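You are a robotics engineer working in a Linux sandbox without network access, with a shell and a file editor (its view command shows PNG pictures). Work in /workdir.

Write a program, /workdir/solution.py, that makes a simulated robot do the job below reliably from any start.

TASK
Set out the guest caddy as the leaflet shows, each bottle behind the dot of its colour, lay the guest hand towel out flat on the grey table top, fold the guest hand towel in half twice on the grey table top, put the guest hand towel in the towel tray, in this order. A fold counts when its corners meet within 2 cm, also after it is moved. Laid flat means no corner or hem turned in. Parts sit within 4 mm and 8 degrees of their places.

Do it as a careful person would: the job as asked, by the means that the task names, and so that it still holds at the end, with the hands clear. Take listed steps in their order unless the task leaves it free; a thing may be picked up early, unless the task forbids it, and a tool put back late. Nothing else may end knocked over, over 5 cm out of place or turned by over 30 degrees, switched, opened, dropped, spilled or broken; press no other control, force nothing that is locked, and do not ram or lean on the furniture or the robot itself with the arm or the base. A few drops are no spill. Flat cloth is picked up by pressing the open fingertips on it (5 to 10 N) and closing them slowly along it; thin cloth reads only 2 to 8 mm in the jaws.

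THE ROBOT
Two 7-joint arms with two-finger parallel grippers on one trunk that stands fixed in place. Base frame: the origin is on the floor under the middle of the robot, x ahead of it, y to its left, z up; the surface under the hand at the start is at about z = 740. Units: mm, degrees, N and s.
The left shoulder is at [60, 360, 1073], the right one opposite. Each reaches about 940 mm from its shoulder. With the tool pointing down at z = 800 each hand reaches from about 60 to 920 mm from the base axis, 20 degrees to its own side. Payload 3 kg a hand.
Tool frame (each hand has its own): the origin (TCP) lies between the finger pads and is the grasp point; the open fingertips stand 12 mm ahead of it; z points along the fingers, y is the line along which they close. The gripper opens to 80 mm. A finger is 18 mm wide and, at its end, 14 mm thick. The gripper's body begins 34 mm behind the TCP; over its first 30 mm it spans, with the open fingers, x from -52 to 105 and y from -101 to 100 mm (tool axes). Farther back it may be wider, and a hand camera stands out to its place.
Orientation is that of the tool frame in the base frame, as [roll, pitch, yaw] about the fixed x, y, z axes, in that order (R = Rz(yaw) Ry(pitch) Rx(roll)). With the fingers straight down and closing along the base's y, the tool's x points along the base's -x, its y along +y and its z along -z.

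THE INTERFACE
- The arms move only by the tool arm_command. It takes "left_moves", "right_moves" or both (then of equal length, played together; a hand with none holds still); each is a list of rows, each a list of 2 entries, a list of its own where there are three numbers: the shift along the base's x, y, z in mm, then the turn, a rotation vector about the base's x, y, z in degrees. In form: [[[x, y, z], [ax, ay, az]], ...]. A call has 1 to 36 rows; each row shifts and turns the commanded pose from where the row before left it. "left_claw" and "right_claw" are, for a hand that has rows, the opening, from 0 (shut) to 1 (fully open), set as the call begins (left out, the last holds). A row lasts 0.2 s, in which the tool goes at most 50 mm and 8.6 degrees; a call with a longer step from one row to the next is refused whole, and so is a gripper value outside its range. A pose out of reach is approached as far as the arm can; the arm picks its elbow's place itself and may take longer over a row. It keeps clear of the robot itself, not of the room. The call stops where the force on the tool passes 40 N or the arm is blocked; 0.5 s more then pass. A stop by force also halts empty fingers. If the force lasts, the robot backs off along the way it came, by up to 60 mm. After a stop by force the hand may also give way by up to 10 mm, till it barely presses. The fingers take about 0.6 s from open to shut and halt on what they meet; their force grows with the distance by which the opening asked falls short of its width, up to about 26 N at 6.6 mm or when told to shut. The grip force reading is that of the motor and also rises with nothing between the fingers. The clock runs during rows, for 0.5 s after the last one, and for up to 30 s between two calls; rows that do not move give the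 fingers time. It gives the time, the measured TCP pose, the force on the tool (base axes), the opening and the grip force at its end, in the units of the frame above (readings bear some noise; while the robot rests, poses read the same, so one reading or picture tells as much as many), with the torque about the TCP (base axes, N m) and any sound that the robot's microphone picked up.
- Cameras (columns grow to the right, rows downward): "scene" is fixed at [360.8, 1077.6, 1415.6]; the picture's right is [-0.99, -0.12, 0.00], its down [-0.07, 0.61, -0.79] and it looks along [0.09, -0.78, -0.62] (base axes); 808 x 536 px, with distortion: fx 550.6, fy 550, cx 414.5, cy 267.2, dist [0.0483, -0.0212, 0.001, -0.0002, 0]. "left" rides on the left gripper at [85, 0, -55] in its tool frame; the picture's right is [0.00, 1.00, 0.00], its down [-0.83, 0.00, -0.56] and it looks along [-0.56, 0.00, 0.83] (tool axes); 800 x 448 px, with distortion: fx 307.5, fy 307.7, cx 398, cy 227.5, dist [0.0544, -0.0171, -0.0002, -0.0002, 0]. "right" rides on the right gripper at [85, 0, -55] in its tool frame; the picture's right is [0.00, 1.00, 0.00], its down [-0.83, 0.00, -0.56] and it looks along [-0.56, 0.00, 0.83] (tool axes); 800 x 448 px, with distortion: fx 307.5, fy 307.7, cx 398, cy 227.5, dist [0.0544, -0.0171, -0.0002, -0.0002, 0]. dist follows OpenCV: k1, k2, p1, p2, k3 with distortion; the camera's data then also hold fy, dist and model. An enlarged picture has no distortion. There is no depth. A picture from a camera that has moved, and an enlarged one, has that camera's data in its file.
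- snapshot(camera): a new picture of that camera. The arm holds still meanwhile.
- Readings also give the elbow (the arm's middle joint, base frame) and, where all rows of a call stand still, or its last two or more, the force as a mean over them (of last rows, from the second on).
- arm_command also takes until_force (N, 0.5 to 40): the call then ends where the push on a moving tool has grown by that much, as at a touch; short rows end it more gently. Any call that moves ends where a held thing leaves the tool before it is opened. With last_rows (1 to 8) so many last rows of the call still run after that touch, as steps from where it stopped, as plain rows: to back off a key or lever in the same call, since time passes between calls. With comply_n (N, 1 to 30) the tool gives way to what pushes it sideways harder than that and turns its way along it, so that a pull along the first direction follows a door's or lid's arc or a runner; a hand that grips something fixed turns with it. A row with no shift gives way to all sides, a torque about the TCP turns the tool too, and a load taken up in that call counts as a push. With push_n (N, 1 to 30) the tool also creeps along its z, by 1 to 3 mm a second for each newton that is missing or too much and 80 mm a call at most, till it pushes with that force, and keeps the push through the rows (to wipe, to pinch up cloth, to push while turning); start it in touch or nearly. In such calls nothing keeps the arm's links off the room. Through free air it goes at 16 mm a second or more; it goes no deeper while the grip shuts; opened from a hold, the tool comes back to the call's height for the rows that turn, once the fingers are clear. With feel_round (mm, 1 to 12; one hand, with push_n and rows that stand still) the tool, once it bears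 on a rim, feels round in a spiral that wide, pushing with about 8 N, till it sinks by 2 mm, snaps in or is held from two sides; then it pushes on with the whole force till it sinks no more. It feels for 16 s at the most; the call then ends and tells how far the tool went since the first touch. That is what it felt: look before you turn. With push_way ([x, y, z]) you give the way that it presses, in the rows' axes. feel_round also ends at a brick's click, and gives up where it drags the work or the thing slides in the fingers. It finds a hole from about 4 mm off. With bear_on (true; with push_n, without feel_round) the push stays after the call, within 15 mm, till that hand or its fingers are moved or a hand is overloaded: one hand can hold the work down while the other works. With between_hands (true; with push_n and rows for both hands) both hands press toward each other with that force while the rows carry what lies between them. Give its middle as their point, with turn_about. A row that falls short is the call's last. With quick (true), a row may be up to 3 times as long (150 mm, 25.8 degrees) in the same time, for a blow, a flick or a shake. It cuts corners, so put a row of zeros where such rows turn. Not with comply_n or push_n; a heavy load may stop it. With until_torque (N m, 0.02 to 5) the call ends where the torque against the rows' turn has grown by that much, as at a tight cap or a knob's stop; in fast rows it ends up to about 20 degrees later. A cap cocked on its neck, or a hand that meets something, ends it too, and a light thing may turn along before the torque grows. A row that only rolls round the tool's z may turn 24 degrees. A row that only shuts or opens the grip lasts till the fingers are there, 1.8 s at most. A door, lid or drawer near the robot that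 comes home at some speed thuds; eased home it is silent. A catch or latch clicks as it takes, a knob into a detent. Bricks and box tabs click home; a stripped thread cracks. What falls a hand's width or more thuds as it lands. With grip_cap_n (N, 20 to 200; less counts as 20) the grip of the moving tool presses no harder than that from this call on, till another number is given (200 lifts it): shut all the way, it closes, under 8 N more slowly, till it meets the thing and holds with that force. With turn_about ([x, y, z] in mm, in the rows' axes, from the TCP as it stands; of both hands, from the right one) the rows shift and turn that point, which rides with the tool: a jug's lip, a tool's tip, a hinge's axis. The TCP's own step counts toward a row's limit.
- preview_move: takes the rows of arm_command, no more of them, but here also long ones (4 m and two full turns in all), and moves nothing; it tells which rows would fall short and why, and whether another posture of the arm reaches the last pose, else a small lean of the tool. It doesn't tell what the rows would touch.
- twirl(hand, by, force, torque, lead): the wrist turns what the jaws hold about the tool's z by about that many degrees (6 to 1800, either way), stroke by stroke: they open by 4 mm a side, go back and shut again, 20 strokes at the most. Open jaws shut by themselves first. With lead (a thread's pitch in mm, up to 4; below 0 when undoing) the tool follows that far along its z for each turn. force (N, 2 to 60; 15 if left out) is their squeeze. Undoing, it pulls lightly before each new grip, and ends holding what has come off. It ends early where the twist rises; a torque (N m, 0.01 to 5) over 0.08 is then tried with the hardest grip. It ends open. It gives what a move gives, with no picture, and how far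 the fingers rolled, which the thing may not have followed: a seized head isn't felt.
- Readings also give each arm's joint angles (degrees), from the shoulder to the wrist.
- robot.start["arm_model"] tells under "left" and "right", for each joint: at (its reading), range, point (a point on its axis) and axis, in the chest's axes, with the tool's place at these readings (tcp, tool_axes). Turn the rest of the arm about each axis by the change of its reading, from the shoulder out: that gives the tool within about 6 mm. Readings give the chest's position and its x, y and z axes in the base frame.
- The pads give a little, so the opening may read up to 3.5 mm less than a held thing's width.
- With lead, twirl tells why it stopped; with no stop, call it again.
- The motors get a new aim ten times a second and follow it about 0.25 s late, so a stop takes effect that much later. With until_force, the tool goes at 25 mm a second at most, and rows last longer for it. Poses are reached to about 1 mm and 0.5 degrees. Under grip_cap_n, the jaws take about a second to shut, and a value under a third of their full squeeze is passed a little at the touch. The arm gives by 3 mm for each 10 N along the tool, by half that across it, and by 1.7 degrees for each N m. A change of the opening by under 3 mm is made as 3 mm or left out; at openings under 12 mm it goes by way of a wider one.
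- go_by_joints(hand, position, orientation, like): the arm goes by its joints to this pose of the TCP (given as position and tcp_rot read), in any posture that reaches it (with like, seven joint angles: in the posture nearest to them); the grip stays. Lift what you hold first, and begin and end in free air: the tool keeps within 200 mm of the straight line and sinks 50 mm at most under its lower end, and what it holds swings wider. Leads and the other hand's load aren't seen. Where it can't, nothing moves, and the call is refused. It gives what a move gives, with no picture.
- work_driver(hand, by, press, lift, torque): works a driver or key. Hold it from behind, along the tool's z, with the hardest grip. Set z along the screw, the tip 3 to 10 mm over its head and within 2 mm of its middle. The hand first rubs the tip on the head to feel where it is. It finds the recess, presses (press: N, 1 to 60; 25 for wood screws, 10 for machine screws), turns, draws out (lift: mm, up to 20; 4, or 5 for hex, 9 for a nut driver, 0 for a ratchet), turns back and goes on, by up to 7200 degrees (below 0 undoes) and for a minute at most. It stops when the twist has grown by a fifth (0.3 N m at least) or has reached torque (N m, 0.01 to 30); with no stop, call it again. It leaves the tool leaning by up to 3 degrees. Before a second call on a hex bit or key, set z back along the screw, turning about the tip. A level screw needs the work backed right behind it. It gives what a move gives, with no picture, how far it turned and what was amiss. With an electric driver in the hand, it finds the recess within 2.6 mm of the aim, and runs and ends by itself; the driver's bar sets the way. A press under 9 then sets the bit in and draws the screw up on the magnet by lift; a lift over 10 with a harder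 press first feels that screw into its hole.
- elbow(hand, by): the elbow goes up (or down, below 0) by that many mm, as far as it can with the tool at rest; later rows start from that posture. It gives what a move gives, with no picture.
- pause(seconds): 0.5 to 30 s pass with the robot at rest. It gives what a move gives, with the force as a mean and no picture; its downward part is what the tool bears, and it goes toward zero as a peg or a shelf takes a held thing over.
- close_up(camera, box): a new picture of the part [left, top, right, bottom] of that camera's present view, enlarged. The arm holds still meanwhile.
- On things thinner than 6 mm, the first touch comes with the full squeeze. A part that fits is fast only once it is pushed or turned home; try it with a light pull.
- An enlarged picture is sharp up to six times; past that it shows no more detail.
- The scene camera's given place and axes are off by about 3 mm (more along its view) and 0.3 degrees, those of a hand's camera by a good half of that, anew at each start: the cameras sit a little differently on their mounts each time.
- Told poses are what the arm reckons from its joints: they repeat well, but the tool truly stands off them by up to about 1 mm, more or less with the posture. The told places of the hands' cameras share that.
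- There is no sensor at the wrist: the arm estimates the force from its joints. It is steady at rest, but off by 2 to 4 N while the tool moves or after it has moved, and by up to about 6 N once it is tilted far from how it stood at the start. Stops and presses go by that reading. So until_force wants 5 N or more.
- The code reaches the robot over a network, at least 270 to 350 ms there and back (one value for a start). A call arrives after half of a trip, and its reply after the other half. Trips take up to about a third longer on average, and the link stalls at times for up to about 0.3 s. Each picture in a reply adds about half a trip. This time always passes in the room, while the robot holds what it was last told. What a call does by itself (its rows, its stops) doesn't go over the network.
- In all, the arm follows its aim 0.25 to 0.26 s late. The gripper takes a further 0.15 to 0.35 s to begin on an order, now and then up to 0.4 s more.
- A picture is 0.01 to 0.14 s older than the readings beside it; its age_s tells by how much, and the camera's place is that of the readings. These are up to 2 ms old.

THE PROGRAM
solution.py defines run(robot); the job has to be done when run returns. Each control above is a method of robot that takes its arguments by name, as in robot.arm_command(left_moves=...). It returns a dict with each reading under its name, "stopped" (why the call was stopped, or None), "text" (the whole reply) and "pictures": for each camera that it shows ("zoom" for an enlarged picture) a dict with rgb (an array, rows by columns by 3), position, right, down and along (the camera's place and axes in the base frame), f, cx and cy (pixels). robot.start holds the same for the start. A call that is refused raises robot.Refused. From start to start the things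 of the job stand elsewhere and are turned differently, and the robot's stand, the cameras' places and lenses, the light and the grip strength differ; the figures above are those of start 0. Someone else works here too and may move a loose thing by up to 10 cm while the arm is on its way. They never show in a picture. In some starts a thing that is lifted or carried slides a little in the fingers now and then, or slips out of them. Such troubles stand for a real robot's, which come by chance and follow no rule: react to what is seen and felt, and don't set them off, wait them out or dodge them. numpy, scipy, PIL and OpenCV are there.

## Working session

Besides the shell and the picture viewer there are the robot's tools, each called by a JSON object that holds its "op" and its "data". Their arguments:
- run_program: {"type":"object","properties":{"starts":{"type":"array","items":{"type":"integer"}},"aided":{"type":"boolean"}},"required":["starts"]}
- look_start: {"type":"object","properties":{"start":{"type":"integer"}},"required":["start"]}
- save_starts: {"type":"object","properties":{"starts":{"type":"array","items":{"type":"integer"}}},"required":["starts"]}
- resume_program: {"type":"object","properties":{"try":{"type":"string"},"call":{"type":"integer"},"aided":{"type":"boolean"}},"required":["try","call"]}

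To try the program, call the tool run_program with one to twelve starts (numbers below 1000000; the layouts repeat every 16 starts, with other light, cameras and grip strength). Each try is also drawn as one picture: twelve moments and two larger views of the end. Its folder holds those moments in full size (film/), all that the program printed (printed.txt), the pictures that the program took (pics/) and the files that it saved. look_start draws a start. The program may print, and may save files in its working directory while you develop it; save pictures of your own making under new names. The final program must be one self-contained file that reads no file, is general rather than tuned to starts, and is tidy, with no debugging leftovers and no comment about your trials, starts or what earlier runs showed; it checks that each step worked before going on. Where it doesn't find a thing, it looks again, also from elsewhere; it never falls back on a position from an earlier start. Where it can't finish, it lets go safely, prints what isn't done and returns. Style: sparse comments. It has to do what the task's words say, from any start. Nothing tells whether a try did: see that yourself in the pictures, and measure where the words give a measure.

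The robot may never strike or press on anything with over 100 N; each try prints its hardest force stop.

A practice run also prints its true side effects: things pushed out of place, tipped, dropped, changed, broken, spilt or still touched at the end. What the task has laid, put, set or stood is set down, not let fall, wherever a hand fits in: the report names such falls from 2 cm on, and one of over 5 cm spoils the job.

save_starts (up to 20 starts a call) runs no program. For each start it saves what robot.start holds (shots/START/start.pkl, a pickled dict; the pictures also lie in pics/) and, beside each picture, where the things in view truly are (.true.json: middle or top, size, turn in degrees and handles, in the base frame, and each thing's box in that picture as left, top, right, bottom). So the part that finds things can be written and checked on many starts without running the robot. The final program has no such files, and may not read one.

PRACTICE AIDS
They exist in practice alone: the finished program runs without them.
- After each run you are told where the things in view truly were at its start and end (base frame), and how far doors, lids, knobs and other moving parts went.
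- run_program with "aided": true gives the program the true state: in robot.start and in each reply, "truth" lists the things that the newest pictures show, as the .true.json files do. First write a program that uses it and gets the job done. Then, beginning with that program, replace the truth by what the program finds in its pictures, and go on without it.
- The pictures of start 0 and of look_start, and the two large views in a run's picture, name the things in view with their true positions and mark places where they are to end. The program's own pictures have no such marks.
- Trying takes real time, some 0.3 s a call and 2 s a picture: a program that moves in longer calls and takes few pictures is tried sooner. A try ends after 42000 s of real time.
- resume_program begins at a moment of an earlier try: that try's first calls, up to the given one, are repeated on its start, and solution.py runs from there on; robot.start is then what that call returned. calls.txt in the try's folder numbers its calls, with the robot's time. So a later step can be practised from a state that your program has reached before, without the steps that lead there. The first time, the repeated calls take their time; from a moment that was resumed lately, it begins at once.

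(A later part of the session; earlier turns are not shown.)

```bash
cd /workdir; sed -n 400,800p src/g_towel.py
```

```text
        self.arms.follow(together(abreast(HANDS, 190, self.near + (150, 0), 280)), 2, until_force=6)
        return max(half, np.subtract(*[tips_of(self.arms.pose(hand)) for hand in HANDS])[1] / 2 - 2)

    def lay(self, poses, doubled=False, farther=0):
        """Lifts the pinched towel till it hangs, and trails it down onto the site.
        If the hands hold it doubled, the free end is laid where they can take it next."""
        lifted, two_hems = eased(raised(poses, 50)), min(map(self.arms.gap, HANDS)) > 6.5
        half = np.clip(norm(np.subtract(*map(tips_of, poses.values()))) / 2 - 8, 100, 122)
        if not self.carry(lifted, *swing(lifted, abreast(HANDS, half, self.near + (150, 0), 280)), step=35):
            return self.put_down()
        half, spare = self.draw_taut(half), 100 * doubled
        self.crosswise = self.crosswise + 1 if half > 148 else 0
        if self.crosswise:
            origin, length = self.crosswise_site(), WIDTH
            steps = trailing(HANDS, min(half, 170), origin, AHEAD, WIDTH + 25)
        else:
            hanging = trailing(HANDS, half, self.near + (farther, 0), AHEAD, LENGTH)[0]
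            reached = all(strain(hand, pose) < math.inf for hand, pose in hanging.items())
            origin, length = self.near + (farther * reached, 0), LENGTH - spare
            steps = trailing(HANDS, half, origin, AHEAD, LENGTH, spare)
            self.hint = [origin + (length - 30, WIDTH / 2 * side) for side in (1, -1)], -2
        steps = [clear_of(self.bench.blocks(), step) for step in steps]
        if not (self.carry(*swing(self.held(HANDS), steps[0]), step=35) and self.carry(*steps[1:])):
            return self.put_down()
        self.note(origin + (length / 2, 0), 1, 180.0 * two_hems)
        return self.release(HANDS, 32, -36 * AHEAD)

    def shake_out(self, outline):
        """Lets the towel hang from one hand, and trails it down."""
        seen = self.layers == 4 and outline.is_rectangle(*SHAPES[2], self.hem_end) and self.inspect(outline)
        poses = seen and self.take_corner(seen[0], seen[2], TOP_CORNER._replace(outer=TOP_CORNER.outer - 1.5))
        if not poses:
            poses = self.plain_grip(outline, outline.points[np.argmax(outline.points @ (1, self.sideways))])
            if not poses:
                raise GiveUp("the towel is out of reach")
            if not self.pleat(poses):
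                return
        (hand, pose), self.crosswise = *self.held(poses).items(), 0
        self.note(self.near + (180, 0))
        lifted, steps = [eased({hand: moved(pose, z=z)}) for z in (60, 300)], self.diagonal(hand)
        if not (self.carry(*lifted, *swing(lifted[1], steps[0]), step=35) and self.carry(*steps[1:])):
            return self.put_down()
        self.release(poses)

    def drag(self, outline, spot, shift):
        """Draws the cloth near the spot over the table."""
        poses = self.plain_grip(outline, spot)
        if poses and self.pleat(poses):
            lifted = raised(self.held(poses), 12)
            self.carry(lifted, eased({hand: moved(pose, shift) for hand, pose in lifted.items()}), step=15)
            self.release(poses, 70)
        return poses is not None

    def draw_in(self, outline, first, second):
        """Draws a hem that can't be pinched to where both hands have room at it."""
        blocks, ends, shifts = self.bench.blocks(), np.array([first.at, second.at]), lattice((-160, 160), (-160, 160), step=20)
        places, body = ends + shifts[:, None], outline.points[::10] + 0.7 * shifts[:, None]
        room, clear = (np.min([block.beside(points) for block in blocks], (0, 2)) for points in (places, body))
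        outside = places - places.clip((max(self.bench.edge + 50, 385), -270), (700, 270))
        cost = (norm(shifts, axis=1) + 3 * norm(outside, axis=2).sum(1) + 4 * (70 - room).clip(0) + 4 * (10 - clear).clip(0)
                + 8 * (self.bench.edge + 15 - body[..., 0].min(1)).clip(0))
        shift = shifts[np.argmin(cost + 1000 * (norm(shifts, axis=1) < 35))]
        self.hint = ends + shift, -2.5
        return self.drag(outline, ends.mean(0) + 65 * left_of(unit(second.at - first.at)), shift + 30 * unit(shift))

    def draw_aside(self):
        """Draws the towel away from the caddy, and off the parts that it covers."""
        outline, middle = self.look(), self.bench.caddy[:2, 3]
        nearest = outline.points[norm(outline.points - middle, axis=1).argmin()]
        away = unit(unit(outline.middle - nearest) + (0, 1))
        self.drag(outline, nearest + 95 * unit(outline.middle - nearest), 130 * away)

    def peel(self, ends):
        """One try at laying a towel that is folded once by its upper hem."""
        pinch = TOP_LAYER._replace(outer=TOP_LAYER.outer + self.lift, from_side=TOP_LAYER.from_side + 5 * self.tries)
        self.upper_hem, self.tries = None, self.tries + 1
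        poses = next(filter(self.hover, self.hem_grips(*hem_between(*ends), pinch)), None)
        if not (poses and self.pinch(poses, pinch)):
            self.lift -= 1.5
        elif max(map(self.arms.gap, HANDS)) > 7.3:
            self.lift += 2
            self.release(HANDS, pinch.gap)
        else:
            self.lay(poses, farther=15)

    def lay_by_hem(self, outline):
        """One try at laying the towel by its likeliest hem; False if none can be reached."""
        (spots, weight), self.hint = self.hint, ([], 0)

        def doubt(hem):
            return hem[0] + weight * all(any(norm(end.at - spot) < 75 for spot in spots) for end in hem[1:])

        pinch, longest = deeper(SINGLE, self.misses), 345 if self.crosswise > 1 else math.inf
        hems = sorted((hem for hem in outline.hems() if norm(hem[1].at - hem[2].at) < longest), key=doubt)[:8]
        for hem in hems:
            ends, second_best = hem[1:], doubt(hem) > doubt(hems[0]) + 0.7
            if second_best and (outline.area < 0.7 or self.crosswise > 1) and self.slides < 2:
                self.slides += 1
                if self.draw_in(outline, *hems[0][1:]):
                    return True
            poses = next(filter(self.hover, self.hem_grips(*ends, pinch)), None)
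            if poses:
                self.slides, self.hint = 0, ([end.at for end in ends], 2 * self.misses - 1)
                if self.pinch(poses, pinch):
                    self.hint = [], 0
                    self.lay(poses, max(map(self.arms.gap, HANDS)) > 5.55 or doubt(hem) > 6)
                return True
        return False

    def spread(self, outline):
        """One round toward a flat towel."""
        if self.layers == 4 and self.tries < 5 and outline.is_rectangle(*SHAPES[2], self.hem_end):
            return self.unfold(outline)
        halved = self.layers == 2 or outline.is_rectangle(*SHAPES[1])
        ends = halved and self.tries < 4 and (self.upper_hem or outline.end_corners(self.hem_end))
        if ends:
            return self.peel(ends)
        layered = self.layers == 4 or any(outline.is_rectangle(*SHAPES[1], ahead) for ahead in (0, 90))
        missed = self.misses > 3 or self.misses and outline.points[:, 0].min() < self.bench.edge
        if layered or missed or not self.lay_by_hem(outline):
            self.misses = self.slides = 0
            self.shake_out(outline)

    # ---- folding

    def take_hem(self, stroke, pinch):
        """Looks at two corners again from above them, and pinches them; gives the distance between them."""
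        inward = across(stroke.starts, midway(stroke.targets) - midway(stroke.starts))
        corners = self.sight(stroke.starts, -inward, pinch.layers, 30)
        if not corners:
            return None
        poses = {hand: pinching(hand, corners[hand], facing(corners)[hand], inward, pinch, stroke.pitches[hand]) for hand in HANDS}
        if not self.pinch(poses, pinch):
            return None
        if min(map(self.arms.gap, HANDS)) < 2.4 * pinch.taken:
            self.misses += 1
            return self.release(HANDS, pinch.gap)
        return norm(np.subtract(*corners.values()))

    def turn_over(self, strokes, pinch, length, aim):
        """Carries a hem over the towel's middle; in the first fold the whole towel is drawn along to the far end of the site.
        It aims by the corners that it sees at the targets. Gives the stroke as it was done, if it was."""
        pinch = deeper(pinch, self.misses)
        stroke = next((s for s in strokes if s.cost < math.inf and self.hover(s.picks, s.drops)), None)
        span = stroke and self.take_hem(stroke, pinch)
        self.idle = 0 if span else self.idle + 1
        if not span:
            return None
        targets = stroke.targets
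        onward = across(targets, midway(targets) - midway(stroke.starts))
        flap, low = length / 2 - pinch.in_jaws, TABLE + 6 + 12 * pinch.taken

        def over(back, z, roll=0):
            corners, along = aim(targets, span), facing(targets)
            poses = {hand: on_hem(hand, corners[hand] + pinch.from_side * along[hand] - back * onward, along[hand],
                                  onward, z + roll / 4, stroke.pitches[hand], -roll) for hand in HANDS}
            return eased(poses, onward) if z > low + 30 else poses

        def arc(along, up, roll=0):
            return over(length / 2 - along * flap, low + up * flap, roll)

        def can_tip(roll):
            poses = arc(1, 0, roll)
            return (sum(strain(hand, pose) + crowding(pose, 50, self.bench.blocks()) for hand, pose in poses.items()) < 20
                    and self.arms.can_follow(together(poses)))

        peel = [{hand: moved(pose, 15 * onward, 40) for hand, pose in self.held(HANDS).items()}]
        peel += [over(back, TABLE + z) for back, z in ((271, 195), (211, 234), (178, 175))] if pinch.layers == 1 else [
            arc(-0.55, 0.65), arc(-0.05, 0.92)]
        for steps, within in ((peel, 70), (None, 25)):
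            if not self.carry(*(steps or (arc(0.4, 0.8), arc(0.64, 0.5), arc(0.82, 0.25)))):
                return self.put_down()
            targets = self.sight(targets, onward, pinch.layers, within) or targets
            onward = across(targets, onward)
        # A single hem is tipped forward, or it may fall back on itself.
        roll = next(filter(can_tip, (22, 15, 8) if pinch.layers == 1 else ()), 0)
        if not self.carry(arc(0.95, 0.06, roll), arc(1, 0, roll), arc(1, 0, roll), step=15):
            return self.put_down()
        self.release(HANDS, pinch.gap + 6, 0.7 * roll * onward)
        self.note(midway(targets) - length / 4 * onward, 2 * pinch.layers)
        return stroke._replace(targets=targets)

    def gauge(self, hand, target, normals, layers):
        """Along the two normals: how far the top layer's corner, and how far the outermost, lie beyond the target."""
        view = self.eyes.look(hand)
        top = top_corner(view, target, normals, layers)
        outer = Outline(view, layers).square_corner(target, heading(normals.sum(0)), 50)
        return None if top is None or outer is None else (normals @ (top - target), normals @ (outer - target))

    def allowance(self):
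        """When patience is at an end, a less neat towel is put away rather than none."""
        late = self.arms.now["t"] - PATIENCE
        return MEET if late < 0 else 1.3 * MEET if late < 300 else 2 * MEET

    def judge(self, stroke, lead):
        """From the upper hem after the first fold: how far apart corners lie, or will after the second."""
        targets, along, onward = stroke.targets, facing(stroke.targets), across(stroke.targets, AHEAD)
        normals = {hand: np.array([onward, -along[hand]]) for hand in HANDS}
        self.arms.follow(together(eased({hand: on_hem(hand, targets[hand] + (55, -22) @ normals[hand], along[hand], onward,
                                                      TABLE + 135, stroke.pitches[hand]) for hand in HANDS})), gap=80)
        seen = {hand: self.gauge(hand, targets[hand], normals[hand], 2) for hand in HANDS}
        if not all(seen.values()):
            return math.inf
        self.upper_hem = [targets[hand] + (seen[hand][1][0], seen[hand][0][1] + 6) @ normals[hand] for hand in ("right", "left")]
        staying, turning = (seen[hand][0] + (1.5, 2) for hand in (lead, OTHER[lead]))
        upper = vec(0.2 * staying[0] + 0.75 * turning[0], 21 - 0.4 * staying[1])
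        self.set_aside = staying[1]
        return max(norm(staying) + 3, norm(upper), norm(turning) - 2)

    def first_fold(self, outline):
        lead = "left" if self.sideways > 0 else "right"

        def aim(targets, span):
            along, onward = facing(targets)[OTHER[lead]], across(targets, AHEAD)
            slack = max(1, norm(np.subtract(*targets.values())) - span)
            # A thin grip holds less of the hem.
            ahead = {hand: np.interp(self.arms.gap(hand), (3.1, 4.3), (7, 0)) for hand in HANDS}
            return {hand: targets[hand] + (SET_ASIDE + sense * slack / 2) * along + (ahead[hand] - short) * onward
                    for hand, sense, short in ((lead, -1, 6), (OTHER[lead], 1, 15))}

        stroke = self.turn_over(self.first_strokes(outline.quad(), self.far, self.bench.blocks()), SINGLE, LENGTH, aim)
        return 1 if stroke and self.judge(stroke, lead) < self.allowance() else 0

    def second_fold(self, outline):
        def aim(targets, span):
            # Carrying the packet will shift its upper half toward the hem end.
            return {hand: corner - (4, (self.set_aside - 7) * self.sideways) for hand, corner in respaced(targets, span - 2).items()}

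        stroke = self.turn_over(self.second_strokes(outline.quad(), self.sideways, self.bench.blocks()), DOUBLE, WIDTH, aim)
        if not stroke:
            return 1
        lowest = max(stroke.targets.values(), key=lambda corner: corner[0]) - (0, self.set_aside * self.sideways)
        self.apart["table"] = self.square_up(self.look(4), self.allowance() - 2, lowest)
        return 2 if self.apart["table"] < self.allowance() else 0

    # ---- the packet

    def in_tray(self, points):
        local = carry(np.linalg.inv(self.bench.tray), at_height(points, TABLE))[..., :2]
        return bool((np.abs(local) < TRAY_ROOM + 4).all())

    def floor(self, xy):
        return TRAY_FLOOR if self.in_tray(xy) else TABLE

    def ways_to_move(self, outline, middle, directions):
        """(cost, way, pinch, steps): the hem end is pinched, lifted till the packet hangs, and trailed down."""
        quad, blocks = outline.quad(self.hem_end), self.bench.blocks(hollow=True)
        along, under = unit(quad[1] - quad[0]), self.floor(outline.middle) - TABLE
        inward, hanging, end = left_of(along), FOLDED_LENGTH - PACKET.in_jaws, FOLDED_LENGTH / 2 - PACKET.in_jaws - 8
        aside = self.sideways * (norm(quad[1] - quad[0]) / 2 - 55)
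        spot = quad[:2].mean(0) + aside * along
        for hand, sense, onward in itertools.product(HANDS, (1, -1), directions):
            picks = [moved(pinching(hand, spot, sense * along, inward, PACKET, pitch), z=under) for pitch in range(-18, 19, 6)]
            cost, pick = min(((strain(hand, pose) + abs(pose[4:] @ along) + pinch_room(pose, PACKET, blocks), pose)
                              for pose in picks), key=cost_of)
            yaw = easy_yaw(hand, middle, pick[3] + heading(onward) - heading(-inward) + 4 * self.sideways)
            steps = [eased({hand: moved(pick, (back * hanging + 25) * inward, up * hanging + 35)})
                     for back, up in ((0.03, 0), (0.2, 0.5), (0.4, 1.2))]
            steps += [eased({hand: tips_at(middle + (aside - 14 * self.sideways) * left_of(onward) + (end - back * hanging) * onward,
                                           TRAY_FLOOR + 28 + up * hanging, yaw)}, onward)
                      for back, up in ((1.05, 1.25), (1.03, 0.88), (0.82, 0.65), (0.42, 0.3), (0.18, 0.08), (0, 0))]
            cost += sum(strain(hand, step[hand]) + 0.2 * norm(step[hand][4:]) for step in steps[3:]) / 3 + 0.05 * abs(yaw - pick[3])
            yield cost + norm(steps[-1][hand][4:]), onward, {hand: pick}, steps

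    def transfer(self, outline, middle, directions):
        """Moves the packet, to lie there with its hem end toward one of the directions."""
        ways = sorted(self.ways_to_move(outline, middle, directions), key=cost_of)
        onward, poses, steps = next((w[1:] for w in ways if w[0] < math.inf and self.hover(w[2], *w[3])), (None,) * 3)
        taken = poses and self.pinch(poses, PACKET)
        self.idle = 0 if taken else self.idle + 1
        if not taken:
            return False
        if not (self.carry(*steps[:4]) and self.arms.hold(poses, 3) and self.carry(*steps[4:])):
            return self.put_down()
        self.release(poses, 80)
        self.note(middle, 4, heading(onward))
        return True

    def open_corner(self, outline):
        """Where the packet's two open sides meet, and their normals."""
        quad = outline.quad(self.hem_end)
        onward = unit(quad[0] - quad[3] + quad[1] - quad[2])
        return quad[int(self.sideways > 0)], np.array([onward, self.sideways * left_of(onward)])

    def inspect(self, outline):
        """Where the packet's top corner lies, the way from there to the outermost, and the normals."""
        (corner, normals), rated = self.open_corner(outline), []
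        for hand, yaw, slant in itertools.product(HANDS, range(0, 360, 30), (0, 12, 24)):
            pose = looking(vec(corner - 5 * normals.sum(0), TABLE + 20), 210, easy_yaw(hand, corner, yaw), slant)
            rated.append((strain(hand, pose) + slant + 0.1 * abs(wrap(yaw - azimuth(hand, corner))), hand, pose))
        _, hand, pose = min(rated, key=cost_of)
        self.bench.park(OTHER[hand])
        self.arms.travel(hand, pose, self.bench.headroom(), gap=80)
        seen = self.gauge(hand, corner, normals, 4)
        return seen and (corner + seen[0] @ normals, (seen[1] - seen[0]) @ normals, normals)

    def take_corner(self, corner, normals, pinch):
        """Pinches the packet's long open side near this corner. Gives the hand's pose, False for a miss, None if no hand fits."""
        (onward, outward), rated = normals, []
        blocks, under = self.bench.blocks(hollow=True), self.floor(corner) - TABLE
        for hand, sense, pitch in itertools.product(HANDS, (1, -1), range(-24, 25, 8)):
            pose = pinching(hand, corner + (sense - 1) * pinch.from_side * onward, -sense * onward, -outward, pinch, pitch)
            pose = moved(pose, z=under)
            rated.append((strain(hand, pose) + 0.4 * abs(pitch) + pinch_room(pose, pinch, blocks, 5), {hand: pose}))
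        poses = next((poses for cost, poses in sorted(rated, key=cost_of)[:5] if cost < math.inf and self.hover(poses)), None)
        return poses and self.pinch(poses, pinch) and poses

    def square_up(self, outline, wanted, lowest=None):
        """How far apart the four corners lie, if need be after a tug at the top one. The lowest can't be seen."""
        lift, tugs, overhang = 0.0, 0, 0.0
        for tries in range(4):
            seen = outline.is_rectangle(*SHAPES[2], self.hem_end) and self.inspect(outline)
            if not seen:
                return math.inf
            corner, beyond, normals = seen
            if lowest is not None and not tries:
                overhang = norm(corner + beyond - lowest) - 5
            short, inward = normals @ beyond - (0, 0.5 if self.in_tray(corner) else 2)
            apart = max(short, math.hypot(0.75 * short, inward), overhang)
            useful = overhang < wanted and apart < 2 * MEET and (short > 10 or not tugs and apart >= self.allowance())
            if apart < wanted or not useful or tugs == 2 or tries == 3:
                return apart
            poses = self.take_corner(corner, normals, TOP_CORNER._replace(outer=TOP_CORNER.outer + lift))
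            single = poses and max(map(self.arms.gap, poses)) < 7.5
            lift += 0 if single else 2.5 if poses else -2
            if single:
                tugs += 1
                (hand, pose), shift = *self.held(poses).items(), (0.7, 0.8) * (normals @ beyond) @ normals
                self.carry(*[{hand: moved(pose, share * shift, z)} for share, z in ((0, 8), (1, 8), (1, 4))], step=4)
            if poses:
                self.release(poses, TOP_CORNER.gap + 6)
            outline = self.look(4)

    def unfold(self, outline):
        """One round toward undoing the second fold, on the table."""
        (corner, normals), pinch = self.open_corner(outline), TOP_HALF._replace(outer=TOP_HALF.outer + self.lift)
        tries = self.tries = self.tries + 1
        poses = None if self.in_tray(outline.middle) else self.take_corner(corner, normals, pinch)
        if poses is None:
            self.transfer(outline, self.far + (-FOLDED_LENGTH / 2, self.sideways * (WIDTH / 4 - 20 * min(tries, 2))), [AHEAD])
            self.tries = tries
            return
        gap = max(map(self.arms.gap, poses)) if poses else 0
        if not 5.8 < gap < 10.7:
            self.lift += 2 if gap > 9 else -2
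            return poses and self.release(poses, pinch.gap)
        (hand, pose), back, blocks = *self.held(poses).items(), -normals[1], self.bench.blocks()
        self.carry(*[clear_of(blocks, eased({hand: moved(pose, far * back, z)}))
                     for far, z in ((10, 30), (50, 78), (110, 95), (170, 70), (205, 22), (220, 3))])
        self.note(outline.middle + 90 * back, 2, heading(normals[0]))
        room = crowding(moved(self.arms.pose(hand), 45 * back), 40, blocks) < math.inf
        self.release(poses, 40, 45 * room * back)

    def stow(self, outline):
        self.bench.find_tray()
        tray = self.bench.tray[:2]
        if not self.transfer(self.look(4), tray[:, 3], [tray[:, 0], -tray[:, 0]]):
            return 2
        outline = self.look(4)
        if not self.in_tray(outline.points):
            return 2
        self.apart["tray"] = self.square_up(outline, self.allowance())
        return 3 if self.apart["tray"] < self.allowance() else 0

    def is_flat(self, outline):
        """A corner that is turned in takes a little from the area. The limit gives way, as the cameras' scale isn't exact."""
        flat = outline.area > self.least_area
        self.least_area -= 0.005 * (not flat)
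        return flat

    def advance(self, folds):
        """Takes the next step with a towel that should have so many folds; gives how many it has then, 3 once it is stowed."""
        outline = self.look(self.layers)
        if self.idle > 3:
            self.idle = 0
            self.choose_site()
        elif outline.is_rectangle(*SHAPES[folds], self.hem_end * (folds == 2)) and (folds or self.is_flat(outline)):
            return (self.first_fold, self.second_fold, self.stow)[folds](outline)
        self.spread(outline)
        return 0

    def put_away(self):
        """Begins again whenever a fold isn't neat. True if the corners met, on the table and in the tray."""
        self.choose_site()
        folds = 0
        while folds < 3:
            if self.arms.now["t"] > PATIENCE + 500 + 70 * folds:
                raise GiveUp("the towel doesn't come out neatly folded")
            folds = self.advance(folds)
        return max(self.apart.values()) < MEET
```

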